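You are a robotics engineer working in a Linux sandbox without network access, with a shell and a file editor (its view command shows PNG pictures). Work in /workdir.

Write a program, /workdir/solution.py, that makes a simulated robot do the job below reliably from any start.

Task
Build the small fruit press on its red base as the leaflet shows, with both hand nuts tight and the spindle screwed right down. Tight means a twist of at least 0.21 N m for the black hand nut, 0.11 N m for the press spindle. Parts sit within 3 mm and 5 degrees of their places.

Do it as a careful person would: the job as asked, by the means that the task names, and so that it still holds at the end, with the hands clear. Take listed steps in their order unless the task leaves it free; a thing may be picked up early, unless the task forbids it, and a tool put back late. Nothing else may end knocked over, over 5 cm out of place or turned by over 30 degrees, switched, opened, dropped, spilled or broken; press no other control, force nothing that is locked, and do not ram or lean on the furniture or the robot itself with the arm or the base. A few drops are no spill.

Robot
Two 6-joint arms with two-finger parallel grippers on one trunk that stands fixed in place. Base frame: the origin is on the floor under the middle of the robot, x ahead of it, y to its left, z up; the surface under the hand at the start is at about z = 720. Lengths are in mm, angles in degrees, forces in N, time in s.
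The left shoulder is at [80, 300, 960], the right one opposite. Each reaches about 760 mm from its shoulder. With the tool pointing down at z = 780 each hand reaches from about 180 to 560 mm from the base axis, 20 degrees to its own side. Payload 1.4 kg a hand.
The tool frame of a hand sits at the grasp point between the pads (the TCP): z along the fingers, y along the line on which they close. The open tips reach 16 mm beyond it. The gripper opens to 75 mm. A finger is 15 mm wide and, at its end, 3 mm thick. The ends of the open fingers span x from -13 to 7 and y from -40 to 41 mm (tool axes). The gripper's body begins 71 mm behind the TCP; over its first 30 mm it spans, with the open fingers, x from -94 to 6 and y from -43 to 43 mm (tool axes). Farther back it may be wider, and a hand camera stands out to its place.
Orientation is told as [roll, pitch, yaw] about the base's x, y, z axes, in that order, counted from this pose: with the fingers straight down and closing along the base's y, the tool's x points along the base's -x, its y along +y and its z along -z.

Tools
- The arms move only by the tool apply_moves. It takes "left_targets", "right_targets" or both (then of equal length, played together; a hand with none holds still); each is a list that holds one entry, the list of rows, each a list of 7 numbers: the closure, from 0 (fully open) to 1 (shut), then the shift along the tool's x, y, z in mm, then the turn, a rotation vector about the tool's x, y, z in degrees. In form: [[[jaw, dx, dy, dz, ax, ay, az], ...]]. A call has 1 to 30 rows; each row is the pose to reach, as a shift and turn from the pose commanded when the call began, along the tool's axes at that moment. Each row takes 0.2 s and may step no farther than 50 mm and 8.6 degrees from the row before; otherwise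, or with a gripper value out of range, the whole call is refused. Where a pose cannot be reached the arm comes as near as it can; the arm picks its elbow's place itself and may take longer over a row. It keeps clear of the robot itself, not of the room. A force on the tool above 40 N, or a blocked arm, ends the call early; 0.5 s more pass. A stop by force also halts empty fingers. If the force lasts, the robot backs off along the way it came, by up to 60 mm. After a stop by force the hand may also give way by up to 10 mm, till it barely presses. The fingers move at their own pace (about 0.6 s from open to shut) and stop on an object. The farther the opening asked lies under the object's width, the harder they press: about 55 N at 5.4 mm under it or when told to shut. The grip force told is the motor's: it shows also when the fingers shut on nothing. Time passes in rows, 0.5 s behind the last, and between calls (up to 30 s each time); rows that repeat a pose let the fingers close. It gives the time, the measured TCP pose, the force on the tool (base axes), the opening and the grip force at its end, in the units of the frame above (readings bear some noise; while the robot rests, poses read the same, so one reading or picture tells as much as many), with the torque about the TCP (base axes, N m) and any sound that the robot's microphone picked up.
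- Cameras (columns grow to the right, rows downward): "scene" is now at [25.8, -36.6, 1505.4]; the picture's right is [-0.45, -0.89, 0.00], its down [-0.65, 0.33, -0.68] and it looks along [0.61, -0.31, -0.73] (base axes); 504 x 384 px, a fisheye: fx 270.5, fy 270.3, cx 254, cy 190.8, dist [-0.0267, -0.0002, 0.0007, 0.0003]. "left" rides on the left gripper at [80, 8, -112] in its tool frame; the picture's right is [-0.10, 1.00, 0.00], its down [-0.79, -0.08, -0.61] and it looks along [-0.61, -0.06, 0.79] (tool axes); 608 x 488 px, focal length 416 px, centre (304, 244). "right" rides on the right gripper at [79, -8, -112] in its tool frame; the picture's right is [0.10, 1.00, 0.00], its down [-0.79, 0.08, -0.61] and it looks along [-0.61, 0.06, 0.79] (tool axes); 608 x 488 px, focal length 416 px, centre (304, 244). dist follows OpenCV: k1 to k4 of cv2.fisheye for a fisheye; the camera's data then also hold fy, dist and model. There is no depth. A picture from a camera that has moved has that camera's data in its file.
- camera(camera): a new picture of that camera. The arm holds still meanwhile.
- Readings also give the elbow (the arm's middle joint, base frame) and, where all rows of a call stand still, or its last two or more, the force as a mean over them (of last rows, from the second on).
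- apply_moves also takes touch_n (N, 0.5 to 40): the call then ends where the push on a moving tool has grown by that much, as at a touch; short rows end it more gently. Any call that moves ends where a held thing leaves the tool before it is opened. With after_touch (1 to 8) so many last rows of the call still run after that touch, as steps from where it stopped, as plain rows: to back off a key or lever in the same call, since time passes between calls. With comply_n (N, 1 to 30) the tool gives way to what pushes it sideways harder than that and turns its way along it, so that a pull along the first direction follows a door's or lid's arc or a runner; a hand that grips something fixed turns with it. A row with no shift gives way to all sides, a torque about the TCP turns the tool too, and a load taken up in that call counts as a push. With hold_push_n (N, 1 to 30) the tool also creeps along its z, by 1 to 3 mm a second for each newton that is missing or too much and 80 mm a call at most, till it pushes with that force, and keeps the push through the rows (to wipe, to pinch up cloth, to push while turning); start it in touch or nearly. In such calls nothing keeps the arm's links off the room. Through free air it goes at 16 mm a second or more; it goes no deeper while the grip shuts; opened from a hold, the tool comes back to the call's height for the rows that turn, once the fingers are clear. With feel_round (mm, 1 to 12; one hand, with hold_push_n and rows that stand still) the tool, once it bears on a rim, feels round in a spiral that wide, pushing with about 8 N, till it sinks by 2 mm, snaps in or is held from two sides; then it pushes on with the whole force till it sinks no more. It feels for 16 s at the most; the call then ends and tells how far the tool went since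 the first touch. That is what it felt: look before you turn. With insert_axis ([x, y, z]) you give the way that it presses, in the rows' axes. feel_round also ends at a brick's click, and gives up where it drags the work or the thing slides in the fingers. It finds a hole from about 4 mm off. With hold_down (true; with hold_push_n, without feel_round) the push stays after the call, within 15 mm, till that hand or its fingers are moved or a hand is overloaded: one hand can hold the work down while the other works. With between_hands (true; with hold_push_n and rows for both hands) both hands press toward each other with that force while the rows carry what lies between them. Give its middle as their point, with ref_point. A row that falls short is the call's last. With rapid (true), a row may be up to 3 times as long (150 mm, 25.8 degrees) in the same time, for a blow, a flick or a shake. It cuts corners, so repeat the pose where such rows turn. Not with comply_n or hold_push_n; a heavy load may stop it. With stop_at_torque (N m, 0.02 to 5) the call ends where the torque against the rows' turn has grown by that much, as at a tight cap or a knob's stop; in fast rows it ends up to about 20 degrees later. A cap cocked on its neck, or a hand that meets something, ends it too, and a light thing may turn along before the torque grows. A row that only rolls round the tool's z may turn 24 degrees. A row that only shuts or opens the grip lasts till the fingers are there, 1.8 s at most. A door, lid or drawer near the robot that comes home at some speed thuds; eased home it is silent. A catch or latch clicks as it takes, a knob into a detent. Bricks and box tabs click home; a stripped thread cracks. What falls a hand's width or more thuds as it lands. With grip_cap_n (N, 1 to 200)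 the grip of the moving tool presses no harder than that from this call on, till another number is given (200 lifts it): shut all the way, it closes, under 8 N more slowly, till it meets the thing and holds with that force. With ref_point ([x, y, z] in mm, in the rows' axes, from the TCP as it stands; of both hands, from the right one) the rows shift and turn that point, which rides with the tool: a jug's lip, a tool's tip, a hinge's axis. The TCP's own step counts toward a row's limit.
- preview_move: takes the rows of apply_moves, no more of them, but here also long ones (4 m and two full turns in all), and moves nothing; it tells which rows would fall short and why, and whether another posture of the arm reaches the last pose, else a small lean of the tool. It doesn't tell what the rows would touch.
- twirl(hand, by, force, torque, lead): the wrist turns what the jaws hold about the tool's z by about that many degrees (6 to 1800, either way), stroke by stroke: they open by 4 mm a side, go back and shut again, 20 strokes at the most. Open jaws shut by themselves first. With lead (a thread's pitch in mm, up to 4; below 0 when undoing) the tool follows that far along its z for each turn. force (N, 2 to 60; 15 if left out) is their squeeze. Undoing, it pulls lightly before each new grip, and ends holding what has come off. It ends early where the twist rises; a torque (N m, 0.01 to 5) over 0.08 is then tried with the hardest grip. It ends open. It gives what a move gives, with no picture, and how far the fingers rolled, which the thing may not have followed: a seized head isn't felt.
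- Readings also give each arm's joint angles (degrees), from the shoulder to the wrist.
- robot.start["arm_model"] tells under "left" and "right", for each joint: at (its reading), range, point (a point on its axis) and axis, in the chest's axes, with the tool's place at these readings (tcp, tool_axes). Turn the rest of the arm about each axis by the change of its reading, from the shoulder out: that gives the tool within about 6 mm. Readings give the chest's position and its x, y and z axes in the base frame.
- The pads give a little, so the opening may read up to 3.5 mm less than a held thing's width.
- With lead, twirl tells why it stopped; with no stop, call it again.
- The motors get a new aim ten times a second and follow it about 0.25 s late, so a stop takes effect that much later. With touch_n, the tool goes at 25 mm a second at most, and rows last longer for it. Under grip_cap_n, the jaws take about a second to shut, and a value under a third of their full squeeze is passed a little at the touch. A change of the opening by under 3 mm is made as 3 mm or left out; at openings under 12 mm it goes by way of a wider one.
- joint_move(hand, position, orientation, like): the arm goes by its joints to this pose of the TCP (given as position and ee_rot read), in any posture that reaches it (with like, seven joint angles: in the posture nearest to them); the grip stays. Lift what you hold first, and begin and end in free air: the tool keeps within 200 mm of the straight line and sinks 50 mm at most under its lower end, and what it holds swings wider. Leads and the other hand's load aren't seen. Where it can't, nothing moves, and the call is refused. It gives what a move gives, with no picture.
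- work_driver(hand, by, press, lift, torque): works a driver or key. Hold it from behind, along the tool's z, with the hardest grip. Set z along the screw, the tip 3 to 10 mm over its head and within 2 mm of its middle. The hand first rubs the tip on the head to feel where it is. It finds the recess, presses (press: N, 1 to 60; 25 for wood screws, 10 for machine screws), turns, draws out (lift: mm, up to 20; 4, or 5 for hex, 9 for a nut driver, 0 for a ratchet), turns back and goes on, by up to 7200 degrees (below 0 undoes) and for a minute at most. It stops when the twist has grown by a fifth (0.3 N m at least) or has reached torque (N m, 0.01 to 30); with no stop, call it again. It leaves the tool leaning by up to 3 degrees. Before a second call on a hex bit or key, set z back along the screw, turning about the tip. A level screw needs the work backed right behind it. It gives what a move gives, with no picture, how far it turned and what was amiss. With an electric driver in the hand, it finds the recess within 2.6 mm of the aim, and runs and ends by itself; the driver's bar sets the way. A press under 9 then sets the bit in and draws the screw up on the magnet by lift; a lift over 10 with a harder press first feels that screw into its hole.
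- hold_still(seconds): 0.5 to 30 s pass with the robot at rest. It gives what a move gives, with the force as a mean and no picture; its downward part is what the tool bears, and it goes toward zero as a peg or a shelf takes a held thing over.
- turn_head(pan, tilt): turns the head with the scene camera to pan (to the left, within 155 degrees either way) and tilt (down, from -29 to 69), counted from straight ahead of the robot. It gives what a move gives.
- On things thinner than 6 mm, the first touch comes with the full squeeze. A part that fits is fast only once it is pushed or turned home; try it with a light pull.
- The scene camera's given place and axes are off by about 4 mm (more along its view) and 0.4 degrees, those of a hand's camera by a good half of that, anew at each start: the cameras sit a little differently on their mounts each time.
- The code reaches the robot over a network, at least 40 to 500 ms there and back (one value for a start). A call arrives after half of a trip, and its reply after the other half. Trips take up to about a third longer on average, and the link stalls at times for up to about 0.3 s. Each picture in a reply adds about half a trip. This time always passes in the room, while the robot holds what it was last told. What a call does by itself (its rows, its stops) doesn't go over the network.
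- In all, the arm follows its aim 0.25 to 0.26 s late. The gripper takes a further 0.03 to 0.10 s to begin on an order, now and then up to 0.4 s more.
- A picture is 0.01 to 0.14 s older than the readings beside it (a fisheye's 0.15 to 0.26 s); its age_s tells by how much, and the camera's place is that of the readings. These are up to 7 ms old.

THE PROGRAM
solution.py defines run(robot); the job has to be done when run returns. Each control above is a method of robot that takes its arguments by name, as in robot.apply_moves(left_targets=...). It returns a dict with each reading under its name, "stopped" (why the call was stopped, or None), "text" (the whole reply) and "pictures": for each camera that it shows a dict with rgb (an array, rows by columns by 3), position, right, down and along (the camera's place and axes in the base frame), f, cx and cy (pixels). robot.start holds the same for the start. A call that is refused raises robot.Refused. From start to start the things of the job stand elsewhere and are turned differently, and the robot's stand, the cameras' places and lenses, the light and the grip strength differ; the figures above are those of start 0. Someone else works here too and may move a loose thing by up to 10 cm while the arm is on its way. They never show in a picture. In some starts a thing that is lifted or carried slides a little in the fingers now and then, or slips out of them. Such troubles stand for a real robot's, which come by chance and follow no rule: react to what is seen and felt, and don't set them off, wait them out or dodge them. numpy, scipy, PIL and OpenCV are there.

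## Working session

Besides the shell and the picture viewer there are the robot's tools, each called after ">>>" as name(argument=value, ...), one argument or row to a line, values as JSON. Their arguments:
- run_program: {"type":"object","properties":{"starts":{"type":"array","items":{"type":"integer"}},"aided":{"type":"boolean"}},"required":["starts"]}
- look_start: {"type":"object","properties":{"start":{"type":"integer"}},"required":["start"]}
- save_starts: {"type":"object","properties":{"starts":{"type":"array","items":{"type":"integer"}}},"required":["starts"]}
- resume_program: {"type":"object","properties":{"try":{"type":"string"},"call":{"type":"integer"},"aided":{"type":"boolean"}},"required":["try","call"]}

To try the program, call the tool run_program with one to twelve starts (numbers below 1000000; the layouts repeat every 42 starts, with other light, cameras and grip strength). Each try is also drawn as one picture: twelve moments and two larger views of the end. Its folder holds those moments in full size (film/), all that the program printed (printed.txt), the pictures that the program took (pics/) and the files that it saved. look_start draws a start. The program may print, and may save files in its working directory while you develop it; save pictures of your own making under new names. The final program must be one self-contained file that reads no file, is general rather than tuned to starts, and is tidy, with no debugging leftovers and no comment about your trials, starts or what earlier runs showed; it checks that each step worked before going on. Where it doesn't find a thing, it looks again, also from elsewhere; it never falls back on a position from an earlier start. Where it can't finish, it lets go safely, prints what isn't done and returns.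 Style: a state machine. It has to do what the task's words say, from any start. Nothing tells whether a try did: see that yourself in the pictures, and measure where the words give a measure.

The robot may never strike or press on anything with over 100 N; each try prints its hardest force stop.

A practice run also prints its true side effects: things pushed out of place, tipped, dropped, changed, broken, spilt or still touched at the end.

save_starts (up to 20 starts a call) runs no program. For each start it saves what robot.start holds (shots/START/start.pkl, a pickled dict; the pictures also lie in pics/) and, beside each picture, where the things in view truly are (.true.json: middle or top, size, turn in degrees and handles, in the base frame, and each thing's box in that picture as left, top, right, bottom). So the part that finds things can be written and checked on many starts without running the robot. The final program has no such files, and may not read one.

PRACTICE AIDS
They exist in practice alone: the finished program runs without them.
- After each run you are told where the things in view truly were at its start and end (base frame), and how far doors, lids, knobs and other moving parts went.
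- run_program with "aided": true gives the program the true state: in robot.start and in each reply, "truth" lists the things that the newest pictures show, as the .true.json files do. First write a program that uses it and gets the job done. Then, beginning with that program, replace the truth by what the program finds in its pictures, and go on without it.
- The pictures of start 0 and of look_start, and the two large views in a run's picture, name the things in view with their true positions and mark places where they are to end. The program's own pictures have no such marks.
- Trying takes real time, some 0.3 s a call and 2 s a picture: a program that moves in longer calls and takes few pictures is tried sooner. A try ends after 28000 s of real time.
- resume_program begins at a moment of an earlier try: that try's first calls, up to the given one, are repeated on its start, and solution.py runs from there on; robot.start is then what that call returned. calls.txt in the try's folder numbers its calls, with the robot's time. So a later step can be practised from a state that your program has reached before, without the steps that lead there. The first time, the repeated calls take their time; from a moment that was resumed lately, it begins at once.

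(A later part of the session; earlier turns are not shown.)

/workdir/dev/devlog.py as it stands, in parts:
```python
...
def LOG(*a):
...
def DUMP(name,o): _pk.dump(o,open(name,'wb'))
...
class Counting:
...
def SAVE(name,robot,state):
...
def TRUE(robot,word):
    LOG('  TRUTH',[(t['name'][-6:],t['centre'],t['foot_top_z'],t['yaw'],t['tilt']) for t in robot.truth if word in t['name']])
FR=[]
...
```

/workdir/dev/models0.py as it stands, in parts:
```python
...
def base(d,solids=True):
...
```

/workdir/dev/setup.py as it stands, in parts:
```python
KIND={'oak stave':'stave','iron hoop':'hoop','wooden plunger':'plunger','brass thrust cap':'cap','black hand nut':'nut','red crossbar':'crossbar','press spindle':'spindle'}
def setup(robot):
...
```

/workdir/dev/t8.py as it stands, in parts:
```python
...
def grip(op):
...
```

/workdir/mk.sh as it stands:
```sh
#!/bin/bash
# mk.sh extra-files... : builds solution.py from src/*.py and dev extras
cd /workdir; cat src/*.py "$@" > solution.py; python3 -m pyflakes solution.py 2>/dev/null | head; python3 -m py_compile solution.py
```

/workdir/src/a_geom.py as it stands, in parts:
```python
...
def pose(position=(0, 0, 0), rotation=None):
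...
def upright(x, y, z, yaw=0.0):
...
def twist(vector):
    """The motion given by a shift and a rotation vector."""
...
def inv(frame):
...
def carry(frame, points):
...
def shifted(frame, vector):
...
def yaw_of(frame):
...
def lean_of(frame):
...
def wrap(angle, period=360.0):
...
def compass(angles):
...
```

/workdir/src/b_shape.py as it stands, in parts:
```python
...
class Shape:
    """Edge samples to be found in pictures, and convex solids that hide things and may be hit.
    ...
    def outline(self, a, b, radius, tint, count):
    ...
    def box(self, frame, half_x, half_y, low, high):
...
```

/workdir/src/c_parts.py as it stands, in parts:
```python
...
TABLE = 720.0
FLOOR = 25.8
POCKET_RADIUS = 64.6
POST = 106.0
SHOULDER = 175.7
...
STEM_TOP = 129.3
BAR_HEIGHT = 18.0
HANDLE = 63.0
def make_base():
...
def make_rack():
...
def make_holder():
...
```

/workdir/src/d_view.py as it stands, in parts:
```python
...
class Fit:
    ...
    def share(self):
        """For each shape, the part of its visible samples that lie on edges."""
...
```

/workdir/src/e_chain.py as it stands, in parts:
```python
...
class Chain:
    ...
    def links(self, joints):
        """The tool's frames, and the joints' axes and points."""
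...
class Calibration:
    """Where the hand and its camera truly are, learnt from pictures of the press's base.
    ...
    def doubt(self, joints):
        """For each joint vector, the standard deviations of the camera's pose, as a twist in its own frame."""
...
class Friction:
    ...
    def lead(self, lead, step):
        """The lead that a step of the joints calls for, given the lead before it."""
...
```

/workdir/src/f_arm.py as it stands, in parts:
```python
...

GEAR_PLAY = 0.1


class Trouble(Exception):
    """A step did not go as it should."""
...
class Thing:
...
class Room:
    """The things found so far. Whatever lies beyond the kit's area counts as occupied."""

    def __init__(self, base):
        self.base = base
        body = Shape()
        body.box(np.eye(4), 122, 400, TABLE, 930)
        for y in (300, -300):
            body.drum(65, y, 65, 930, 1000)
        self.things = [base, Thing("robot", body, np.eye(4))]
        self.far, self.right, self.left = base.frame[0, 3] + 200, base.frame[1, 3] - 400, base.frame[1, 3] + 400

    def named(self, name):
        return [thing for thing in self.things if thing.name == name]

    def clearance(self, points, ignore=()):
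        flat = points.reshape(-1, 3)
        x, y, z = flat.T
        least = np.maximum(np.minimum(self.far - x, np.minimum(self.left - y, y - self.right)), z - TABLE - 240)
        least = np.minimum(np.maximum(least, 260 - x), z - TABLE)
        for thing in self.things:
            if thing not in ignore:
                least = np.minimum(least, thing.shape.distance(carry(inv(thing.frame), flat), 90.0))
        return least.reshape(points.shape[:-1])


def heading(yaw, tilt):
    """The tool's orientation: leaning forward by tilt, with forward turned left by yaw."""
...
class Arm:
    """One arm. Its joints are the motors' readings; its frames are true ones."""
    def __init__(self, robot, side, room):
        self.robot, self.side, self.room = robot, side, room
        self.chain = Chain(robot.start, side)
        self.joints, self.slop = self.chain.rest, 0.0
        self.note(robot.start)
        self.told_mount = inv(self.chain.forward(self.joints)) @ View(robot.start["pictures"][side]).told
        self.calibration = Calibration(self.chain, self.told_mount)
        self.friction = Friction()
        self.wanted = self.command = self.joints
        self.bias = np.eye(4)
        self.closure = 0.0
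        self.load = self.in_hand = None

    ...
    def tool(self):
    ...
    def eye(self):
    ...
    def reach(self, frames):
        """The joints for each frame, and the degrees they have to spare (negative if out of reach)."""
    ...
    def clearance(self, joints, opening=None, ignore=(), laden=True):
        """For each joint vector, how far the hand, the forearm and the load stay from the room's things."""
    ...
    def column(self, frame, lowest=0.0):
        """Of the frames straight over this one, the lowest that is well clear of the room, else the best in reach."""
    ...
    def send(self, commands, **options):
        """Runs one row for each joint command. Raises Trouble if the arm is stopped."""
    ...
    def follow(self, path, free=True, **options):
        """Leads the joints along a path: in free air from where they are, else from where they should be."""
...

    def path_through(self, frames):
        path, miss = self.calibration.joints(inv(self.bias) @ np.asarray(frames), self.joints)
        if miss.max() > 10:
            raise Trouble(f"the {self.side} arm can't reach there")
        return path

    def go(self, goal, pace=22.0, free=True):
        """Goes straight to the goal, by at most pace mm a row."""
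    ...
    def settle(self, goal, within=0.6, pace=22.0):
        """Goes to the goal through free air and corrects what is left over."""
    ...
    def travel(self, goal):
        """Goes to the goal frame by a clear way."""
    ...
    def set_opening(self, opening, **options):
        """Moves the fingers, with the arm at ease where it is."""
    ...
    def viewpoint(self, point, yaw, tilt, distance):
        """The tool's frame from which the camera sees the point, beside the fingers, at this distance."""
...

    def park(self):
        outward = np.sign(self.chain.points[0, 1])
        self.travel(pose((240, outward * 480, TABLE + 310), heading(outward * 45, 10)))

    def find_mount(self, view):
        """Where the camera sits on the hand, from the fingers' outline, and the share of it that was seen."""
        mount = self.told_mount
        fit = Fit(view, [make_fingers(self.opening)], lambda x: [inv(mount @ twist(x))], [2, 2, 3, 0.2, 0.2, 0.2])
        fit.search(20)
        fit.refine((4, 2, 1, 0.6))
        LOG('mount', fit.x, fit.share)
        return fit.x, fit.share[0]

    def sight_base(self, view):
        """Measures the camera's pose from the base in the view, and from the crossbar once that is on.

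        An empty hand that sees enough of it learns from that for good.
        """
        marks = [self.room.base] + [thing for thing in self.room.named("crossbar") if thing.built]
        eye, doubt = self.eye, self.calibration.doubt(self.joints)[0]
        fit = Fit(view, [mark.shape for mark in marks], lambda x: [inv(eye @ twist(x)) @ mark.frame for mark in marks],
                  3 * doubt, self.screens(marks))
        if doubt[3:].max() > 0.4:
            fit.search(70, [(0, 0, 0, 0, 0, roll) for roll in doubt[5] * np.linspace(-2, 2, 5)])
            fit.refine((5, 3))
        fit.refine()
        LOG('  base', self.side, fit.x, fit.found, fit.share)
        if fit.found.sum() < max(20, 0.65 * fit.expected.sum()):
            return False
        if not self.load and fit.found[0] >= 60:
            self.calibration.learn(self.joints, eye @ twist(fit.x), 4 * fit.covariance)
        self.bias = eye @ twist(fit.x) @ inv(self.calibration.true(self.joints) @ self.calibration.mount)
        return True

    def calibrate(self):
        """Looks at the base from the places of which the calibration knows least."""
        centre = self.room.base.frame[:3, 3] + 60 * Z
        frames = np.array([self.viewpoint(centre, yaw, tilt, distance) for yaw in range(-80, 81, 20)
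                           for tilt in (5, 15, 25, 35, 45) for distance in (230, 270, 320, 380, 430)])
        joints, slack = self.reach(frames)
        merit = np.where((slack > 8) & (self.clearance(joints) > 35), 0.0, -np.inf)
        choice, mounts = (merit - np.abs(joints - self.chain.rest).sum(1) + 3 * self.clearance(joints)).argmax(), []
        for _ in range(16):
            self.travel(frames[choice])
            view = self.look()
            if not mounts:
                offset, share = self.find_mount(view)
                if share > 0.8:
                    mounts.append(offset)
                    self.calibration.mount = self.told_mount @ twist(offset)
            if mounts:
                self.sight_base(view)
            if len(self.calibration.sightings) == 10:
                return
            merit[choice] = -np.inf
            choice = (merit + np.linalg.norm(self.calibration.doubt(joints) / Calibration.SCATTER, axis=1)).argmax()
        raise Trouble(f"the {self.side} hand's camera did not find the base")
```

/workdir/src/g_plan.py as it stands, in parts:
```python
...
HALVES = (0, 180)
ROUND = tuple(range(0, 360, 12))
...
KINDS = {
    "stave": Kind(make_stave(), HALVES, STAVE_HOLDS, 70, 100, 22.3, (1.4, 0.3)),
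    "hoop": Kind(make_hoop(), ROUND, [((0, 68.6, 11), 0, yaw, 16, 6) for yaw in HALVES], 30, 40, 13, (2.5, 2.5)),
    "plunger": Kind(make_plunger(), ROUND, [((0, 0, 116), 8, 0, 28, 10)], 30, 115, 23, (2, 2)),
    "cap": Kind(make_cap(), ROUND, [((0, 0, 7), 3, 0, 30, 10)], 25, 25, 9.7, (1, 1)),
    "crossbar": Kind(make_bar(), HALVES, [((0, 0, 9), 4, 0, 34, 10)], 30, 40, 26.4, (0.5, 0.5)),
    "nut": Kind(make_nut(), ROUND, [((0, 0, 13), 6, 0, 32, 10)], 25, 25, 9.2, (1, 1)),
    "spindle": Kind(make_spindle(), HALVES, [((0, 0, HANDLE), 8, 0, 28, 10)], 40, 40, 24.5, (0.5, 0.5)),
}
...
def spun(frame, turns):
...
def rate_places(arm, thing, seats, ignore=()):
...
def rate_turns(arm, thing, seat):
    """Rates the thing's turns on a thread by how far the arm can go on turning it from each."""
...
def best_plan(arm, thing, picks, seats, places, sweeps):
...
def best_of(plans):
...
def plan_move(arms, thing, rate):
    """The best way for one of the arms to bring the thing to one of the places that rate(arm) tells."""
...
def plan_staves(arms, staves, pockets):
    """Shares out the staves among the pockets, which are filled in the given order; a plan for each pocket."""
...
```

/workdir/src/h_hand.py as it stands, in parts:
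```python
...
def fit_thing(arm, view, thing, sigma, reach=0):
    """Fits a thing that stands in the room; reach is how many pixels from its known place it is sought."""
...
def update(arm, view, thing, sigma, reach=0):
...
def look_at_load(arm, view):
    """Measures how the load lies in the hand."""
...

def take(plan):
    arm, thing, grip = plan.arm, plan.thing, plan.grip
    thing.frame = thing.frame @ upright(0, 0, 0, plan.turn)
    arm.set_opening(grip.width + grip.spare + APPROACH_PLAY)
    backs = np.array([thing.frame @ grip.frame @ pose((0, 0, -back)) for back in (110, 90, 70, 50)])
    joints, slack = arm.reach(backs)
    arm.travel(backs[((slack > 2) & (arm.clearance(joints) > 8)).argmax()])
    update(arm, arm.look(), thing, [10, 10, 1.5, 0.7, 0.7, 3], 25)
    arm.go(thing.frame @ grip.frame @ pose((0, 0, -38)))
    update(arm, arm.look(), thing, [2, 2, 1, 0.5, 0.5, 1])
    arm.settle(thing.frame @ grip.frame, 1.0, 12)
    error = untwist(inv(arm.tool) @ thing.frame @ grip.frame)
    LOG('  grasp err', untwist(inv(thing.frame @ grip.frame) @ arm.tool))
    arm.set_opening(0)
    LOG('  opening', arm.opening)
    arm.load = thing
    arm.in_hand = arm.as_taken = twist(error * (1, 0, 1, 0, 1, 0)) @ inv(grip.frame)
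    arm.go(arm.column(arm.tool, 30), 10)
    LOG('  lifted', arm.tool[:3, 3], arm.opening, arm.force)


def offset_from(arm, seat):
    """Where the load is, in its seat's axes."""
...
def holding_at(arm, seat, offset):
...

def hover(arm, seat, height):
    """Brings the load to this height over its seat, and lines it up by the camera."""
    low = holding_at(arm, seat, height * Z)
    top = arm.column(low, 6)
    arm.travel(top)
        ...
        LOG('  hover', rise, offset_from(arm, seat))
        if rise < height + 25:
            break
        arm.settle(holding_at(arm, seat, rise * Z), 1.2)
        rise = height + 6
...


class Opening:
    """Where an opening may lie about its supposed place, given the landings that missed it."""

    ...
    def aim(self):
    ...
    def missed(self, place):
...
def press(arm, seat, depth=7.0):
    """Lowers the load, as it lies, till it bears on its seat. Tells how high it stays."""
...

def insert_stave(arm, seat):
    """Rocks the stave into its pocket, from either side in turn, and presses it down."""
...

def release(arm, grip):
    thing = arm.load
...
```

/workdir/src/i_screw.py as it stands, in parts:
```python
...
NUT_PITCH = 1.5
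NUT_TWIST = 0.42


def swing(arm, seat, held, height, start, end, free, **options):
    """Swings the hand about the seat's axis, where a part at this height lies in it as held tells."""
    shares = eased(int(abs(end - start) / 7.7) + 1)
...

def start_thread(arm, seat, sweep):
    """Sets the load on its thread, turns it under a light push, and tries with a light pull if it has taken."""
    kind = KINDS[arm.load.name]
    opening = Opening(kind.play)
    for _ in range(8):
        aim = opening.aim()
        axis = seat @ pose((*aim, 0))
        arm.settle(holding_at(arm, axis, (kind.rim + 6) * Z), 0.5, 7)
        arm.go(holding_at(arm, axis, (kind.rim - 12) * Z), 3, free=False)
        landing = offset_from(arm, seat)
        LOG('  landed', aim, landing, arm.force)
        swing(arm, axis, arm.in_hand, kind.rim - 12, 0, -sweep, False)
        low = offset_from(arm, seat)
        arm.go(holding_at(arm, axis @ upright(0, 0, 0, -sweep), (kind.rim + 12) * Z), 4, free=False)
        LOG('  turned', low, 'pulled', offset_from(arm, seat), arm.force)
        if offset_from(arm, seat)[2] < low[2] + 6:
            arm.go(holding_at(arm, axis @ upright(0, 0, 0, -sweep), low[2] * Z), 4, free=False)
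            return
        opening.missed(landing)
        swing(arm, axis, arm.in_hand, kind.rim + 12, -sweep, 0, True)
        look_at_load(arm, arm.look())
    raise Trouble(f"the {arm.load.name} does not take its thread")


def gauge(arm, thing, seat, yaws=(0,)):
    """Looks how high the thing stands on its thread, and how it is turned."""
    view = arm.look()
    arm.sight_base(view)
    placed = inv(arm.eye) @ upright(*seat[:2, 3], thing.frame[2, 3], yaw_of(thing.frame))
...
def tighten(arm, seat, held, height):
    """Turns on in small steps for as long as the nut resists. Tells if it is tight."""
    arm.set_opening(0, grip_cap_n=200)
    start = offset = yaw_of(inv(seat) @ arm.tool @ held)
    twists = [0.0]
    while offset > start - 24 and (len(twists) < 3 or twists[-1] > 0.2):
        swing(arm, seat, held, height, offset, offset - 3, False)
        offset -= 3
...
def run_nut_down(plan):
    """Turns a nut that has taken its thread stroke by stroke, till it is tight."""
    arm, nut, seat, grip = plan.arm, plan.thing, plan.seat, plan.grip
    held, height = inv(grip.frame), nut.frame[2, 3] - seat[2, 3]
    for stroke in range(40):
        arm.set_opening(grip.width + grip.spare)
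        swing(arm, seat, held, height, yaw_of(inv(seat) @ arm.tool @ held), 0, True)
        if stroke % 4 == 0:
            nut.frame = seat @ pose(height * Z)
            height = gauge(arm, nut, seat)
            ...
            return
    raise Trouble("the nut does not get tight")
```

```bash
cd /workdir; python3 - <<'E'
import re
p='src/f_arm.py'; s=open(p).read()
s=s.replace('''GEAR_PLAY = 0.1
''','''GEAR_PLAY = 0.1
STIFFNESS = np.array([1.4, 1.4, 1.4, 0.175, 0.175, 0.175])
''')
s=s.replace('''    def path_through(self, frames):''','''    def push(self, point, force):
        """Strains the joints, beyond their friction, so that a point of the tool pushes with this force."""
        axes, pivots = (links[0] for links in self.chain.links(self.joints)[1:])
        strain = np.cross(axes, point - pivots) @ force / 1000 / STIFFNESS
        goal = self.joints + strain + self.friction.lead(self.friction.state[:, 0], strain)
        self.wanted = self.joints + strain
        self.send([self.command + share * (goal - self.command) for share in (0.25, 0.5, 0.75, 1, 1, 1, 1)])

    def path_through(self, frames):''')
s=s.replace('''    def park(self):
        outward = np.sign(self.chain.points[0, 1])
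        self.travel(pose((240, outward * 480, TABLE + 310), heading(outward * 45, 10)))
''','''    def park(self):
        if self.outward * self.tool[1, 3] < 450 or self.tool[2, 3] < TABLE + 280:
            self.travel(pose((240, self.outward * 480, TABLE + 310), heading(self.outward * 45, 10)))
''')
s=s.replace('''        self.joints, self.slop = self.chain.rest, 0.0
''','''        self.outward = np.sign(self.chain.points[0, 1])
        self.joints, self.slop = self.chain.rest, 0.0
''')
open(p,'w').write(s)

p='src/g_plan.py'; s=open(p).read()
s=s.replace('40, 40, 24.5, (0.5, 0.5))','40, 40, 21.3, (0.5, 0.5))')
open(p,'w').write(s)

p='src/h_hand.py'; s=open(p).read()
s=s.replace('''    arm.set_opening(0)
    LOG('  opening', arm.opening)
''','''    arm.set_opening(0, grip_cap_n=200)
    LOG('  opening', arm.opening)
    if not grips(arm, grip):
        raise Trouble(f"the fingers missed the {thing.name}")
''')
s=s.replace('''def take(plan):''','''def grips(arm, grip):
    return grip.width - 4.5 < arm.opening < grip.width + 2.5


def take(plan):''')
s=s.replace('''def hover(arm, seat, height):
    """Brings the load to this height over its seat, and lines it up by the camera."""''','''def hover(arm, seat, height):
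    """Brings the load to this height over its seat and lines it up by the camera. Gives the last view."""''')
s=s.replace('''        if rise < height + 25:
            break
''','''        if rise < height + 25:
            return view
''')
s=s.replace('''class Opening:''','''def cross_check(arm, helper, seat):
    """Lets the other hand's camera see how the load stands over the base."""
    helper.travel(helper.viewpoint(seat[:3, 3] + 50 * helper.outward * Y, -10 * helper.outward, 35, 260))
    view = helper.look()
    arm.load.frame = arm.tool @ arm.in_hand
    if helper.sight_base(view):
        fit = fit_thing(helper, view, arm.load, [2, 2, 1.5, 0.7, 0.7, 0.7])
        if fit.share[0] > 0.65:
            arm.bias = arm.load.frame @ twist(fit.x) @ inv(arm.load.frame) @ arm.bias
    helper.park()


class Opening:''')
s=s.replace('''def insert_stave(arm, seat):''','''def insert_crossbar(arm, seat):
    """Sets the crossbar on the studs, and rubs it about in growing circles till it slides down them."""
    rim = KINDS["crossbar"].rim
    arm.settle(holding_at(arm, seat, (rim + 7) * Z))
    arm.go(holding_at(arm, seat, (rim - 14) * Z), 3, free=False)
    for radius in range(2, 12):
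        LOG('  wiggle', radius, offset_from(arm, seat), arm.force)
        if offset_from(arm, seat)[2] < rim - 6 and press(arm, seat) < 3.5:
            return
        ring = radius * compass(np.arange(0, 361, 45.0)) + (offset_from(arm, seat)[2] - 14) * Z
        arm.follow(arm.path_through([holding_at(arm, seat, point) for point in ring]), False)
    raise Trouble("the crossbar does not go on")


def insert_stave(arm, seat):''')
open(p,'w').write(s)

p='src/i_screw.py'; s=open(p).read()
s=s.replace('''NUT_TWIST = 0.42
''','''NUT_TWIST = 0.42
SPINDLE_PITCH = 1.75
SPINDLE_TWIST = 0.22
THREAD_START = {"nut": 9.2, "spindle": 11.3}
''')
a=s.index('def start_thread'); b=s.index('def gauge')
s=s[:a]+'''def start_thread(arm, seat, sweep):
    """Sets the load on its thread, turns it under a light push, and tries with a light pull if it has taken."""
    kind, start = KINDS[arm.load.name], THREAD_START[arm.load.name]
    opening = Opening(kind.play)
    for _ in range(10):
        axis = seat @ pose((*opening.aim(), 0))
        arm.settle(holding_at(arm, axis, (kind.rim + 6) * Z), 0.5, 7)
        arm.go(holding_at(arm, axis, (start - 11) * Z), 3, free=False)
        landing = offset_from(arm, seat)
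        LOG('  landed', opening.aim(), landing, arm.force)
        if landing[2] < start + 5:
            swing(arm, axis, arm.in_hand, start - 11, 0, -sweep, False)
            low, swung = offset_from(arm, seat)[2], axis @ upright(0, 0, 0, -sweep)
            arm.go(holding_at(arm, swung, (low + 13) * Z), 4, free=False)
            LOG('  turned', low, 'pulled', offset_from(arm, seat), arm.force)
            if offset_from(arm, seat)[2] < low + 6:
                arm.go(holding_at(arm, swung, low * Z), 4, free=False)
                return
            arm.go(holding_at(arm, swung, (kind.rim + 10) * Z), 4, free=False)
            swing(arm, axis, arm.in_hand, kind.rim + 10, -sweep, 0, True)
        else:
            arm.go(holding_at(arm, axis, (kind.rim + 10) * Z), 4, free=False)
        opening.missed(landing)
        look_at_load(arm, arm.look())
    raise Trouble(f"the {arm.load.name} does not take its thread")


'''+s[b:]
s=s.replace('''    held, height = inv(grip.frame), nut.frame[2, 3] - seat[2, 3]
    for stroke''','''    held, height = inv(grip.frame), nut.frame[2, 3] - seat[2, 3]
    arm.set_opening(grip.width + grip.spare)
    arm.travel(seat @ pose(height * Z) @ grip.frame @ pose((0, 0, -45)))
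    height = gauge(arm, nut, seat)
    arm.settle(seat @ pose(height * Z) @ grip.frame, 1.0, 12)
    for stroke''')
s=s.replace('''            arm.set_opening(grip.width + grip.spare)
            return
    raise Trouble("the nut does not get tight")
''','''            return
    raise Trouble("the nut does not get tight")


class Crank:
    """Drives the spindle's handle round with the closed fingertips of the arm that is best placed for it."""

    RADIUS = 29.0
    TIP = np.array([-1.0, 0, 13])

    def __init__(self, arms, spindle, seat):
        self.spindle, self.seat = spindle, seat
        self.height = spindle.frame[2, 3] - seat[2, 3]
        self.lean(*max(itertools.product(arms, range(20, 45, 5)), key=self.rate))

    def lean(self, arm, tilt):
        bearing = arm.bearing(self.seat[:3, 3])
        self.arm, self.rotation = arm, heading(bearing, tilt)
        self.near = bearing + 180
        self.centre = self.seat[:3, 3] + 2 * compass(bearing) + (HANDLE - 5) * Z

    def rate(self, choice):
        self.lean(*choice)
        slack = self.arm.reach(np.array([self.frame(angle, rise, 42) for angle in range(0, 360, 45) for rise in (0, 50)]))[1]
        return min(slack.min(), 12) - 0.3 * abs(choice[1] - 30)

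    def frame(self, angle, height, radius=RADIUS):
        return pose(self.centre + radius * compass(float(angle)) + height * Z - self.rotation @ self.TIP, self.rotation)

    @property
    def tip(self):
        return carry(self.arm.tool, self.TIP)

    @property
    def angle(self):
        x, y, _ = self.tip - self.centre
        return np.degrees(np.arctan2(y, x))

    def gauge(self):
        self.arm.travel(self.frame(self.near, self.height + 30))
        self.spindle.frame = self.seat @ pose(self.height * Z)
        self.height = gauge(self.arm, self.spindle, self.seat, range(0, 180, 10))

    def holds_against_push(self):
        """Pushes the handle on, harder and harder. Tells if it stands the twist that makes it tight."""
        start = self.angle
        for force in (4, 7, 10, 12, 14):
            way = compass(self.angle - 90)
            self.arm.push(self.tip, force * way)
            felt = -self.arm.force @ way * np.linalg.norm((self.tip - self.seat[:3, 3])[:2]) / 1000
            LOG('  push', force, wrap(start - self.angle), self.tip - self.centre, self.arm.force, felt)
            if wrap(start - self.angle) > 22:
                return False
            if force >= 10 and felt > SPINDLE_TWIST:
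                return True
        return False

    def turn(self):
        """Cranks till the handle stands fast. Tells if it did."""
        arm, tight = self.arm, False
        angle = self.near + wrap(yaw_of(self.spindle.frame) + 80 - self.near, 180)
        arm.settle(self.frame(angle, self.height + 25, 40), 1.5)
        arm.settle(self.frame(angle, self.height, 40), 1.5, 8)
        arm.go(self.frame(angle, self.height), 8)
        while self.height > -3 and not tight:
            stride = 180 if self.height > 3 else 90
            arm.follow(arm.path_through([self.frame(angle - gone, max(self.height, 0))
                                         for gone in np.arange(18, stride + 1, 18)]), False)
            angle -= stride
            self.height -= SPINDLE_PITCH * stride / 360
            LOG('  crank', wrap(angle - self.near), self.height, wrap(self.angle - angle), self.tip - self.centre, arm.force)
            if wrap(self.angle - angle) > 35:
                tight = self.holds_against_push()
                angle = self.angle
                arm.go(self.frame(angle, max(self.height, 0)), 6, free=False)
        self.height = max(self.height, 0)
        for rise in (0, 30):
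            arm.go(self.frame(angle + 25, self.height + rise, 38), 8, free=False)
        return tight
''')
open(p,'w').write(s)
E
cat > src/k_job.py <<'E'
# ---------------------------------------------------------------- the job

POCKET_ORDER = (36, -36, 108, -108, 180, 0, 72, -72, 144, -144)


class Step:
    """A part that is to go to a seat, in one of the given turns."""

    def __init__(self, name, seat, turns=()):
        self.name, self.seat, self.turns = name, seat, turns
        self.thing = None


def leaflet(base):
    steps = [Step("stave", base @ upright(0, 0, FLOOR, angle) @ pose(POCKET_RADIUS * X), HALVES) for angle in POCKET_ORDER]
    return steps + [Step("hoop", base @ pose((FLOOR + 85) * Z), range(0, 360, 36)),
                    Step("plunger", base @ pose(FLOOR * Z), ROUND),
                    Step("cap", base @ pose((FLOOR + STEM_TOP) * Z), ROUND),
                    Step("crossbar", base @ upright(0, 0, SHOULDER, 90), HALVES),
                    Step("nut", base @ pose((0, POST, SHOULDER + BAR_HEIGHT))),
                    Step("nut", base @ pose((0, -POST, SHOULDER + BAR_HEIGHT))),
                    Step("spindle", base @ pose(172.2 * Z))]


class Job:
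    """The state machine: each state does its work, checks it, and gives the next state."""

    def __init__(self, robot):
        self.robot = robot
        self.room = self.plan = self.trouble = None
        self.arms, self.steps = [], []
        self.setbacks = 0

    def run(self, state):
        while state:
            LOG('STATE', state.__name__, 't', self.robot.t, 'call', self.robot.n)
            try:
                state = state()
            except (Trouble, self.robot.Refused) as trouble:
                LOG('TROUBLE', trouble)
                self.trouble, self.failed = trouble, state
                self.setbacks += 1
                state = self.recover

    @property
    def step(self):
        return self.steps[0]

    def other(self, arm):
        return self.arms[arm is self.arms[0]]

    def alone(self, arm):
        self.other(arm).park()
        return arm

    def loose(self, name):
        return [thing for thing in self.room.named(name) if not thing.built]

    def choose(self):
        if not self.steps:
            return self.finish
        step, parts = self.step, self.loose(self.step.name)
        if not parts:
            raise Trouble(f"no {step.name} is in sight")
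        if step.name == "stave":
            pockets = [step.seat for step in self.steps if step.name == "stave"]
            self.plan = plan_staves(self.arms, parts, pockets[:len(parts)])[0]
        elif step.turns:
            self.plan = plan_move(self.arms, parts[0], lambda arm: rate_places(arm, parts[0], spun(step.seat, step.turns)))
        else:
            self.plan = best_of(plan_move(self.arms, part, lambda arm: rate_turns(arm, part, step.seat)) for part in parts)
        p = self.plan
        LOG('MOVE', p.thing.name, p.arm.side, p.merit, p.grip.width, p.grip.tilt, p.thing.frame[:3, 3], p.seat[:3, 3], p.sweep)
        if self.plan.merit < -40:
            raise Trouble(f"the {step.name} is out of reach")
        return self.fetch

    def fetch(self):
        self.alone(self.plan.arm)
        take(self.plan)
        return self.bring

    def bring(self):
        plan, name = self.plan, self.step.name
        view = hover(plan.arm, plan.seat, KINDS[name].rim + 7)
        if name == "cap":
            plunger = self.room.named("plunger")[0]
            update(plan.arm, view, plunger, [2, 2, 1, 0.3, 0.3, 0.01])
            plan.seat = pose(carry(plunger.frame, STEM_TOP * Z), plan.seat[:3, :3])
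        elif name == "crossbar":
            cross_check(plan.arm, self.other(plan.arm), plan.seat)
        return self.fit

    def fit(self):
        plan, name = self.plan, self.step.name
        if name in THREAD_START:
            start_thread(plan.arm, plan.seat, plan.sweep)
        else:
            {"stave": insert_stave, "crossbar": insert_crossbar}.get(name, insert)(plan.arm, plan.seat)
        release(plan.arm, plan.grip)
        self.step.thing = plan.thing
        return {"nut": self.screw_nut, "spindle": self.screw_spindle}.get(name, self.check)

    def check(self):
        arm, thing, seat = self.plan.arm, self.step.thing, self.plan.seat
        view = arm.look()
        arm.sight_base(view)
        thing.frame = seat
        fit = fit_thing(arm, view, thing, [2, 2, 4, 2, 2, 2], 10)
        LOG('CHECK', thing.name, fit.x, fit.found, fit.share)
        return self.tick_off

    def screw_nut(self):
        nut = self.step.thing
        self.plan = best_of(best_plan(arm, nut, np.zeros((1, 1)), *rate_turns(arm, nut, self.step.seat)) for arm in self.arms)
        LOG('SCREW', self.plan.arm.side, self.plan.grip.tilt, self.plan.sweep)
        self.alone(self.plan.arm)
        run_nut_down(self.plan)
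        withdraw(self.plan.arm, self.plan.grip)
        return self.tick_off

    def screw_spindle(self):
        crank = Crank(self.arms, self.step.thing, self.step.seat)
        self.alone(crank.arm).set_opening(0)
        crank.gauge()
        for _ in range(3):
            tight = crank.turn()
            crank.gauge()
            if tight and crank.height < 1.5:
                return self.tick_off
        raise Trouble("the spindle does not get tight")

    def tick_off(self):
        self.steps.pop(0).thing.built = True
        SAVE(f's{len(self.steps)}', self.robot, self)
        return self.choose

    def finish(self):
        for arm in self.arms:
            arm.park()
        print("The press is built.")


E
python3 - <<'E'
p='/workdir/src/h_hand.py'; s=open(p).read()
a=s.index('def release')
s=s[:a]+'''def withdraw(arm, grip):
    arm.set_opening(grip.width + grip.spare)
    arm.go(arm.tool @ pose((0, 0, -45)), 10)


def release(arm, grip):
    arm.load.frame = arm.tool @ arm.in_hand
    arm.load = None
    withdraw(arm, grip)


'''
open(p,'w').write(s)
E
cat > dev/j1.py <<'E'
KIND={'oak stave':'stave','iron hoop':'hoop','wooden plunger':'plunger','brass thrust cap':'cap','black hand nut':'nut','red crossbar':'crossbar','press spindle':'spindle'}
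def brief(T): return [(KIND.get(t['name'],t['name']),*map(int,t['centre']),int(t['yaw']),t['tilt']) for t in T]
_look=Arm.look; SHOTS=[]
def look(self):
    v=_look(self); r=self.robot
    if self.load:
        c=carry(self.tool@self.in_hand,self.load.shape.solids[0][1]); T=[t for t in r.last.get('truth',[]) if KIND.get(t['name'])==self.load.name]
        if T: t=min(T,key=lambda t:np.linalg.norm(t['centre']-c)); LOG('  HELD',t['centre']-c,t['tilt'],'est',lean_of(self.tool@self.in_hand),'op',self.opening)
    return v
Arm.look=look
def shot(job,a,tag):
    v=a.look(); a.sight_base(v); SHOTS.append(dict(tag=tag,side=a.side,pic=a.robot.last['pictures'][a.side],eye=a.eye,mount=a.calibration.mount,opening=a.opening,truth=a.robot.last['truth'],doubt=a.calibration.doubt(a.joints)[0])); DUMP('shots.pkl',SHOTS); return a.robot.last['truth']
def overview(job,tag):
    T=[]
    for a in job.arms:
        job.alone(a); a.set_opening(75)
        for y in ((270,70) if a.side=='left' else (-370,-150)):
            a.travel(pose((290,y,1010),heading(0,0))); T+=shot(job,a,tag)
        a.park()
    r=job.robot.camera(camera='scene'); SHOTS.append(dict(tag=tag,side='scene',pic=r['pictures']['scene'],truth=r['truth'])); DUMP('shots.pkl',SHOTS); T+=r['truth']; U=[]
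    for t in T:
        if not any(u['name']==t['name'] and np.linalg.norm(np.subtract(u['centre'],t['centre']))<4 for u in U): U.append(t)
    U=[t for t in U if t['centre'][1]>-480 and t['centre'][0]<730]; LOG('OVERVIEW',sorted(brief(U))); return U
def adopt(job,U):
    room=job.room; room.things[:]=[t for t in room.things if t.built or t.name in('base','robot','rack','holder')]
    for t in U:
        if t['name'] in KIND and t['tilt']<5 and t['foot_top_z'][0]<735:
            k=KIND[t['name']]; room.things.append(Thing(k,KINDS[k].shape,upright(*t['centre'][:2],t['foot_top_z'][0],t['yaw']+90*(k=='spindle'))))
def start(job):
    robot=job.robot; robot.turn_head(pan=-5,tilt=58)
    W=upright(475,-59,720); room=job.room=Room(Thing('base',make_base(),W)); room.far=720; room.right=-480
    job.arms=[Arm(robot,s,room) for s in ('left','right')]; job.steps=leaflet(W)
    lid=Shape(); lid.box(np.eye(4),230,500,0,140); room.things.append(Thing('lid',lid,shifted(W,25*X)))
    for a in job.arms: a.park()
    r=robot.camera(camera='scene'); SHOTS.append(dict(tag='first',side='scene',pic=r['pictures']['scene'],truth=r['truth']))
    for a in job.arms: a.calibrate(); LOG(a.calibration.x,a.friction.state.T); a.park()
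    U=overview(job,'start'); adopt(job,U)
    for sg in (1,-1):
        st=[t for t in room.things if t.name=='stave' and sg*t.frame[1,3]>0]
        room.things.append(Thing('rack',make_rack(),upright(*np.mean([t.frame[:2,3] for t in st],0),720,yaw_of(st[0].frame))))
    for t in room.named('spindle'): room.things.append(Thing('holder',make_holder(),t.frame))
    SAVE('cal',robot,job); return job.choose
def recover(job):
    if job.setbacks>6: return None
    for a in job.arms:
        if a.load:
            a.follow([a.joints]*3,False); LOG('  had',a.load.name,a.opening,a.tool[:3,3]); shot(job,a,'held')
            if grips(a,job.plan.grip): LOG('STILL HELD'); a.go(a.column(a.tool,20),8); return job.bring
            a.load=None
        if a.tool[2,3]<1000:
            try: a.set_opening(max(a.opening,20)+8); a.go(a.tool@pose((0,0,-50)),10)
            except Trouble: pass
    if job.step.thing: return job.failed
    adopt(job,overview(job,'trouble%d'%job.setbacks))
    if not job.loose(job.step.name):
        if job.step.name!='stave': return None
        job.steps.pop(0)
    return job.choose
Job.recover=recover; Job.start=start
def run(robot):
    job=Job(Counting(robot)); job.run(job.start); print('left',len(job.steps),'setbacks',job.setbacks); LOG('END',len(job.steps),job.setbacks)
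E
./mk.sh dev/devlog.py dev/j1.py
```

```text
(no output)
```

```bash
cd /workdir; python3 - <<'E'
p='src/f_arm.py'; s=open(p).read()
s=s.replace('''    """The things found so far. Whatever lies beyond the kit's area counts as occupied."""''','''    """The things found so far. Whatever lies beyond the kit's area counts as occupied, and so does
    the area itself, up to the height of the clutter, till it has been surveyed."""''')
s=s.replace('''base.frame[0, 3] + 200, base.frame[1, 3] - 400, base.frame[1, 3] + 400
''','''base.frame[0, 3] + 245, base.frame[1, 3] - 420, base.frame[1, 3] + 420
        self.clutter = 140.0
''')
s=s.replace('''260 - x), z - TABLE)''','''260 - x), z - TABLE - self.clutter)''')
s=s.replace('''    def calibrate(self):
        """Looks at the base from the places of which the calibration knows least."""''','''    def calibrate(self, count):
        """Looks at the base from the places of which the calibration knows least, till it has so many sightings."""''')
a=s.index("        choice, mounts = "); b=s.index('''        raise Trouble(f"the {self.side} hand's camera did not find''')
s=s[:a]+'''        choice = (merit - np.abs(joints - self.chain.rest).sum(1) + 3 * self.clearance(joints)).argmax()
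        for _ in range(count + 6):
            if len(self.calibration.sightings) >= count:
                return
            if self.calibration.sightings:
                choice = (merit + np.linalg.norm(self.calibration.doubt(joints) / Calibration.SCATTER, axis=1)).argmax()
            merit[choice] = -np.inf
            self.travel(frames[choice])
            view = self.look()
            if self.calibration.mount is not self.told_mount or self.find_mount(view):
                self.sight_base(view)
            choice = (merit - np.abs(joints - self.joints).sum(1)).argmax()
'''+s[b:]
s=s.replace('''        """Where the camera sits on the hand, from the fingers' outline, and the share of it that was seen."""''','''        """Finds where the camera sits on the hand, from the fingers' outline."""''')
s=s.replace('''        return fit.x, fit.share[0]
''','''        if fit.share[0] > 0.8:
            self.calibration.mount = mount @ twist(fit.x)
        return fit.share[0] > 0.8
''')
open(p,'w').write(s)
p='src/k_job.py'; s=open(p).read()
s=s.replace("self.trouble, self.failed = trouble, state","self.trouble, self.failed = str(trouble), state")
open(p,'w').write(s)
p='dev/j1.py'; s=open(p).read()
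s=s.replace("    lid=Shape(); lid.box(np.eye(4),230,500,0,140); room.things.append(Thing('lid',lid,shifted(W,25*X)))\n","")
s=s.replace("a.calibrate(); LOG(a.calibration.x,a.friction.state.T); a.park()","a.calibrate(4); a.park()")
s=s.replace("    SAVE('cal'","    room.clutter=0\n    for a in job.arms: a.calibrate(12); LOG(a.calibration.x,a.friction.state.T); a.park()\n    SAVE('cal'")
open(p,'w').write(s)
E
./mk.sh dev/devlog.py dev/j1.py
```

```text
(no output)
```

>>> run_program(
  starts=[2,3],
  aided=true,
)

```text
start 2: the program crashed; ended at 985 s after 512 calls; force stops 0; side effects: none; picture: runs/029_start2/film.png
truly, at the start (base frame, mm): brass thrust cap middle [461.0, 218.0, 733.0], turned -83.0 degrees; oak stave middle [389.0, 120.0, 778.0], turned 0.0 degrees; oak stave middle [432.0, 120.0, 778.0], turned 0.0 degrees; iron hoop middle [375.0, -367.0, 730.0], turned -87.0 degrees; oak stave middle [475.0, 120.0, 778.0], turned 0.0 degrees; oak stave middle [518.0, 120.0, 778.0], turned 0.0 degrees; wooden plunger middle [547.0, -363.0, 789.0], turned -60.0 degrees; oak stave middle [438.0, -239.0, 778.0], turned 4.0 degrees; oak stave middle [480.0, -236.0, 778.0], turned 4.0 degrees; oak stave middle [561.0, 120.0, 778.0], turned 0.0 degrees; oak stave middle [523.0, -233.0, 778.0], turned 4.0 degrees; oak stave middle [566.0, -230.0, 778.0], turned 4.0 degrees; oak stave middle [395.0, -242.0, 778.0], turned 4.0 degrees; red crossbar middle [313.0, -45.0, 729.0], turned -95.0 degrees; black hand nut middle [522.0, 214.0, 736.0], turned -83.0 degrees; black hand nut middle [576.0, 245.0, 736.0], turned -83.0 degrees
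truly, at the end (base frame, mm): iron hoop middle [476.0, -57.0, 838.0], turned 2.0 degrees; oak stave middle [423.0, -96.0, 796.0], turned 36.0 degrees; oak stave middle [424.0, -20.0, 796.0], turned -36.0 degrees; wooden plunger middle [476.0, -57.0, 815.0], turned -16.0 degrees; oak stave middle [527.0, -96.0, 796.0], turned -36.0 degrees; oak stave middle [411.0, -58.0, 796.0], turned 0.0 degrees; oak stave middle [526.0, -21.0, 796.0], turned 36.0 degrees; oak stave middle [495.0, -119.0, 796.0], turned -72.0 degrees; red crossbar middle [476.0, -57.0, 904.0], turned -90.0 degrees; black hand nut middle [475.0, 47.0, 931.0], turned -167.0 degrees; black hand nut middle [576.0, 245.0, 736.0], turned -83.0 degrees; press spindle middle [648.0, 242.0, 763.0], turned -83.0 degrees; stave rack middle [469.0, 120.0, 733.0], turned -90.0 degrees; spindle stand middle [564.0, 231.0, 735.0], turned -83.0 degrees; stem thermometer middle [398.0, -614.0, 762.0], turned -90.0 degrees; yellow heater middle [388.0, -532.0, 742.0], turned -90.0 degrees
Traceback (most recent call last):
  File "solution.py", line 1848, in run
    job=Job(Counting(robot)); job.run(job.start); print('left',len(job.steps),'setbacks',job.setbacks); LOG('END',len(job.steps),job.setbacks)
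                              ~~~~~~~^^^^^^^^^^^
  File "solution.py", line 1629, in run
    state = state()
  File "solution.py", line 1706, in screw_nut
    self.plan = best_of(best_plan(arm, nut, np.zeros((1, 1)), *rate_turns(arm, nut, self.step.seat)) for arm in self.arms)
                ~~~~~~~^^^^^^^^^^^^^^^^^^^^^^^^^^^^^^^^^^^^^^^^^^^^^^^^^^^^^^^^^^^^^^^^^^^^^^^^^^^^^^^^^^^^^^^^^^^^^^^^^^^
  File "solution.py", line 1162, in best_of
    return max(plans, key=lambda plan: plan.merit)
  File "solution.py", line 1706, in <genexpr>
    self.plan = best_of(best_plan(arm, nut, np.zeros((1, 1)), *rate_turns(arm, nut, self.step.seat)) for arm in self.arms)
                        ~~~~~~~~~^^^^^^^^^^^^^^^^^^^^^^^^^^^^^^^^^^^^^^^^^^^^^^^^^^^^^^^^^^^^^^^^^^^
  File "solution.py", line 1157, in best_plan
    return Plan(total[grip], arm, thing, kind.grips[grip], kind.turns[picks[:, grip].argmax()], seats[seat],
                                                                      ~~~~~^^^^^^^^^
IndexError: index 8 is out of bounds for axis 1 with size 1

start 3: the program crashed; ended at 809 s after 426 calls; force stops 0; side effects: none; picture: runs/029_start3/film.png
truly, at the start (base frame, mm): brass thrust cap middle [393.0, 238.0, 733.0], turned -95.0 degrees; oak stave middle [374.0, 132.0, 778.0], turned -6.0 degrees; oak stave middle [417.0, 128.0, 778.0], turned -6.0 degrees; iron hoop middle [362.0, -383.0, 730.0], turned -94.0 degrees; oak stave middle [460.0, 123.0, 778.0], turned -6.0 degrees; oak stave middle [503.0, 119.0, 778.0], turned -6.0 degrees; wooden plunger middle [601.0, -371.0, 789.0], turned -116.0 degrees; oak stave middle [502.0, -238.0, 778.0], turned 8.0 degrees; oak stave middle [544.0, -232.0, 778.0], turned 8.0 degrees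; oak stave middle [545.0, 114.0, 778.0], turned -6.0 degrees; oak stave middle [587.0, -226.0, 778.0], turned 8.0 degrees; oak stave middle [629.0, -220.0, 778.0], turned 8.0 degrees; oak stave middle [459.0, -244.0, 778.0], turned 8.0 degrees; red crossbar middle [304.0, -59.0, 729.0], turned -93.0 degrees; black hand nut middle [452.0, 221.0, 736.0], turned -95.0 degrees; black hand nut middle [511.0, 241.0, 736.0], turned -95.0 degrees
truly, at the end (base frame, mm): iron hoop middle [477.0, -58.0, 838.0], turned -10.0 degrees; oak stave middle [423.0, -96.0, 796.0], turned 36.0 degrees; oak stave middle [423.0, -20.0, 796.0], turned -36.0 degrees; wooden plunger middle [476.0, -58.0, 815.0], turned -72.0 degrees; oak stave middle [411.0, -58.0, 796.0], turned 0.0 degrees; oak stave middle [527.0, -95.0, 796.0], turned -36.0 degrees; oak stave middle [526.0, -20.0, 796.0], turned 36.0 degrees; oak stave middle [495.0, -119.0, 796.0], turned 108.0 degrees; red crossbar middle [475.0, -59.0, 904.0], turned -90.0 degrees; black hand nut middle [475.0, 47.0, 931.0], turned -179.0 degrees; black hand nut middle [511.0, 241.0, 736.0], turned -95.0 degrees; press spindle middle [581.0, 223.0, 763.0], turned -95.0 degrees; stave rack middle [459.0, 123.0, 733.0], turned -96.0 degrees; spindle stand middle [497.0, 230.0, 735.0], turned -95.0 degrees; stem thermometer middle [398.0, -614.0, 762.0], turned -90.0 degrees; yellow heater middle [388.0, -532.0, 742.0], turned -90.0 degrees
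Traceback (most recent call last):
  File "solution.py", line 1848, in run
    job=Job(Counting(robot)); job.run(job.start); print('left',len(job.steps),'setbacks',job.setbacks); LOG('END',len(job.steps),job.setbacks)
                              ~~~~~~~^^^^^^^^^^^
  File "solution.py", line 1629, in run
    state = state()
  File "solution.py", line 1706, in screw_nut
    self.plan = best_of(best_plan(arm, nut, np.zeros((1, 1)), *rate_turns(arm, nut, self.step.seat)) for arm in self.arms)
                ~~~~~~~^^^^^^^^^^^^^^^^^^^^^^^^^^^^^^^^^^^^^^^^^^^^^^^^^^^^^^^^^^^^^^^^^^^^^^^^^^^^^^^^^^^^^^^^^^^^^^^^^^^
  File "solution.py", line 1162, in best_of
    return max(plans, key=lambda plan: plan.merit)
  File "solution.py", line 1706, in <genexpr>
    self.plan = best_of(best_plan(arm, nut, np.zeros((1, 1)), *rate_turns(arm, nut, self.step.seat)) for arm in self.arms)
                        ~~~~~~~~~^^^^^^^^^^^^^^^^^^^^^^^^^^^^^^^^^^^^^^^^^^^^^^^^^^^^^^^^^^^^^^^^^^^
  File "solution.py", line 1157, in best_plan
    return Plan(total[grip], arm, thing, kind.grips[grip], kind.turns[picks[:, grip].argmax()], seats[seat],
                                                                      ~~~~~^^^^^^^^^
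IndexError: index 7 is out of bounds for axis 1 with size 1
```

```bash
cd /workdir; for s in 2 3; do echo "== $s"; grep -E "TROUBLE|STOP|TEXT|CHECK |MOVE|wiggle|landed|turned|peck" runs/029_start$s/log.txt | cut -c1-150; awk '/MOVE/{printf "%d ",n;n=0} /rock/{n++} END{print n}' runs/029_start$s/log.txt; done
```

```text
== 2
151 MOVE stave right 13.1 31 25 [ 523. -233.  728.] [527.26 -21.03 745.8 ] 0.0
236 CHECK stave [-0.24 -0.03 -0.04  0.01  0.44 -0.09] [59] [0.98]
238 MOVE stave right 11.67 31 30 [ 438. -239.  728.] [527.26 -96.97 745.8 ] 0.0
296 CHECK stave [ 0.38  0.48  0.15  0.11  0.22 -0.25] [58] [0.97]
298 MOVE stave right 3.48 31 40 [432. 120. 728.] [455.04   2.44 745.8 ] 0.0
357 CHECK stave [-0.24 -0.45  0.18 -0.03  0.43 -0.48] [57] [0.95]
359 MOVE stave right 13.06 31 5 [ 480. -236.  728.] [ 455.04 -120.44  745.8 ] 0.0
418 CHECK stave [-0.81 -0.24  1.18 -0.09  0.06 -0.01] [51] [0.85]
419 MOVE stave left 12.26 31 25 [561. 120. 728.] [410.4 -59.  745.8] 0.0
713 CHECK stave [ 0.55 -0.76 -0.41 -0.67  0.79 -1.19] [63] [0.97]
714 MOVE stave right 0.66 31 25 [ 566. -230.  728.] [539.6 -59.  745.8] 0.0
770 CHECK stave [-0.2  -0.33 -0.28 -0.11  0.47 -0.28] [61] [1.]
771 MOVE stave right -1.8 31 30 [389. 120. 728.] [494.96   2.44 745.8 ] 0.0
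826 CHECK stave [-0.6  -0.76  0.77  0.11  0.2  -0.05] [49] [0.82]
828 MOVE stave right 6.04 12 10 [ 395. -242.  728.] [ 494.96 -120.44  745.8 ] 0.0
885 CHECK stave [ 0.44 -0.09  0.71  0.18 -0.31 -0.17] [57] [0.8]
886 MOVE stave left 6.84 31 20 [518. 120. 728.] [422.74 -21.03 745.8 ] 0.0
966 CHECK stave [-0.5   0.25  0.98  0.08 -0.1   0.02] [60] [0.98]
966 MOVE stave left 8.27 12 25 [475. 120. 728.] [422.74 -96.97 745.8 ] 0.0
1023 CHECK stave [ 0.04 -0.3   0.92  1.04  0.06  0.32] [52] [0.91]
1024 MOVE hoop right 15.26 16 10 [ 375. -367.  720.] [475.  -59.  830.8] 0.0
1072   peck [0. 0.] [0. 0.] [-1.    0.31  6.35  0.08  0.22 -0.03] [ 2.8  2.6 -1.5]
1084   peck [ 0.8 -0.4] [ 0.6  -0.18] [-0.22 -0.13  4.35  0.14  0.44  0.  ] [ 0.4  0.  -2.7]
1093 CHECK hoop [-0.03  0.41 -0.22 -0.03 -0.09 -0.  ] [73] [0.89]
1094 MOVE plunger right 4.56 28 20 [ 547. -363.  720.] [475.  -59.  745.8] 0.0
1140   peck [0. 0.] [0. 0.] [-1.16 -0.22 14.12  0.1   0.35 -0.17] [-0.3 -0.5 -0.6]
1148 CHECK plunger [-0.28  0.67  3.02  0.04 -0.1  -0.  ] [99] [0.93]
1149 MOVE cap left 16.5 30 30 [461. 218. 726.] [475.  -59.  875.1] 0.0
1185   peck [0. 0.] [0. 0.] [-1.04  0.65  1.62 -0.14  0.06 -0.14] [-6.5  5.  -2.8]
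1191 CHECK cap [ 0.27  0.62  0.67 -0.01  0.23 -0.  ] [44] [0.92]
1192 MOVE crossbar right 12.6 34 30 [313. -45. 720.] [475.  -59.  895.7] 0.0
1244   wiggle 2 [-0.9  -0.61 26.11 -0.85 -0.29 -0.15] [1.1 0.5 2.2]
1248   wiggle 3 [ 0.22 -1.76 10.21  0.07  0.24 -0.18] [ 7.3  2.2 -2.7]
1255 CHECK crossbar [-0.02 -0.96 -0.59 -0.15  0.29 -0.37] [81] [1.]
1256 MOVE nut left 19.15 32 40 [522. 214. 726.] [475.   47.  913.7] 140.0
1293   landed [0. 0.] [-1.24 -0.2   8.23 -0.32  0.27 -0.92] [ 2.2 -2.9  3.3]
1305   turned 7.47 pulled [   1.18    0.61    7.97   -0.74    0.25 -141.  ] [-13.7   2.2  -8.2]
0 3 1 1 1 12 1 1 1 3 1 0 0 0 0 0
== 3
146 MOVE stave right 12.56 31 30 [ 629. -220.  728.] [527.26 -21.03 745.8 ] 0.0
208 CHECK stave [-0.4  -0.21 -0.17 -0.    0.95 -0.25] [60] [1.]
210 MOVE stave right 10.67 31 30 [ 587. -226.  728.] [527.26 -96.97 745.8 ] 0.0
267 CHECK stave [ 0.08  0.18 -0.37  0.08  0.82 -0.18] [58] [0.97]
269 MOVE stave right 3.87 12 40 [417. 128. 728.] [455.04   2.44 745.8 ] 0.0
322 CHECK stave [-0.01 -0.53  0.06  0.37 -0.09  0.68] [77] [0.91]
324 MOVE stave right 9.96 31 5 [ 502. -238.  728.] [ 455.04 -120.44  745.8 ] 0.0
380 CHECK stave [-0.64 -0.22  0.96 -0.07  0.27  0.22] [57] [0.97]
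381 MOVE stave left 12.33 31 25 [545. 114. 728.] [410.4 -59.  745.8] 0.0
455 CHECK stave [ 0.29  0.11  0.36  0.3  -0.1  -0.33] [53] [0.96]
456 MOVE stave right -4.01 31 30 [374. 132. 728.] [539.6 -59.  745.8] 0.0
515 CHECK stave [ 0.05  0.17 -0.07 -0.06  0.29 -0.24] [60] [1.]
515 MOVE stave right -1.01 31 30 [ 544. -232.  728.] [494.96   2.44 745.8 ] 0.0
565 CHECK stave [-0.84 -0.04  0.5  -0.03  0.31  0.34] [50] [0.85]
566 MOVE stave right 1.23 12 10 [ 459. -244.  728.] [ 494.96 -120.44  745.8 ] 0.0
625 CHECK stave [ 1.1  -0.5   1.17  0.36 -0.52 -0.21] [61] [0.86]
626 MOVE stave left 6.92 31 20 [503. 119. 728.] [422.74 -21.03 745.8 ] 0.0
691 CHECK stave [-0.18  0.28  0.92  0.12 -0.28  0.26] [60] [0.98]
692 MOVE stave left 8.28 12 25 [460. 123. 728.] [422.74 -96.97 745.8 ] 0.0
744 CHECK stave [-0.46 -0.41  0.84  0.57  0.17  0.33] [55] [0.96]
745 MOVE hoop right 15.23 16 10 [ 362. -383.  720.] [475.  -59.  830.8] 0.0
800   peck [0. 0.] [0. 0.] [-1.31  1.48  5.69  0.23  0.   -0.21] [ 4.4  2.6 -1.6]
815   peck [ 0.4 -0.6] [ 0.79 -0.89] [ 0.2  -2.77  6.82 -0.02 -0.09 -0.21] [-0.6 -0.1 -2.4]
824 CHECK hoop [-0.   -1.33 -0.52 -0.08  0.03 -0.  ] [74] [0.93]
825 MOVE plunger right 2.12 28 25 [ 601. -371.  720.] [475.  -59.  745.8] 0.0
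871   peck [0. 0.] [0. 0.] [ 0.23  0.55 16.79 -0.03 -0.03  0.06] [4.2 2.3 0. ]
879 CHECK plunger [-0.58 -0.72  2.34  0.02 -0.05 -0.  ] [101] [0.94]
880 MOVE cap left 17.28 30 25 [393. 238. 726.] [475.  -59.  875.1] 0.0
928   peck [0. 0.] [0. 0.] [-0.39  0.25  0.74 -0.12  0.11 -0.04] [ 3.4 -2.2 -0.6]
936 CHECK cap [ 0.3  -0.56  0.94 -0.3   0.27  0.  ] [46] [0.98]
936 MOVE crossbar right 11.83 34 35 [304. -59. 720.] [475.  -59.  895.7] 0.0
1007   wiggle 2 [-0.32 -0.23 15.62 -0.12 -0.05 -0.07] [ 1.3 -0.1 -2.7]
1016 CHECK crossbar [-1.42 -0.5  -1.23  0.08  0.07  0.04] [79] [0.96]
1017 MOVE nut left 19.75 32 35 [452. 221. 726.] [475.   47.  913.7] 140.0
1059   landed [0. 0.] [ 0.25 -0.62  9.14 -0.76 -0.32 -0.68] [ 2.7 -3.1  5.4]
1073   turned 7.66 pulled [   1.33    0.95    8.82   -0.53    1.42 -140.64] [-8.5  2.4 -5.9]
0 2 1 1 1 2 1 1 1 2 1 0 0 0 0 0
```

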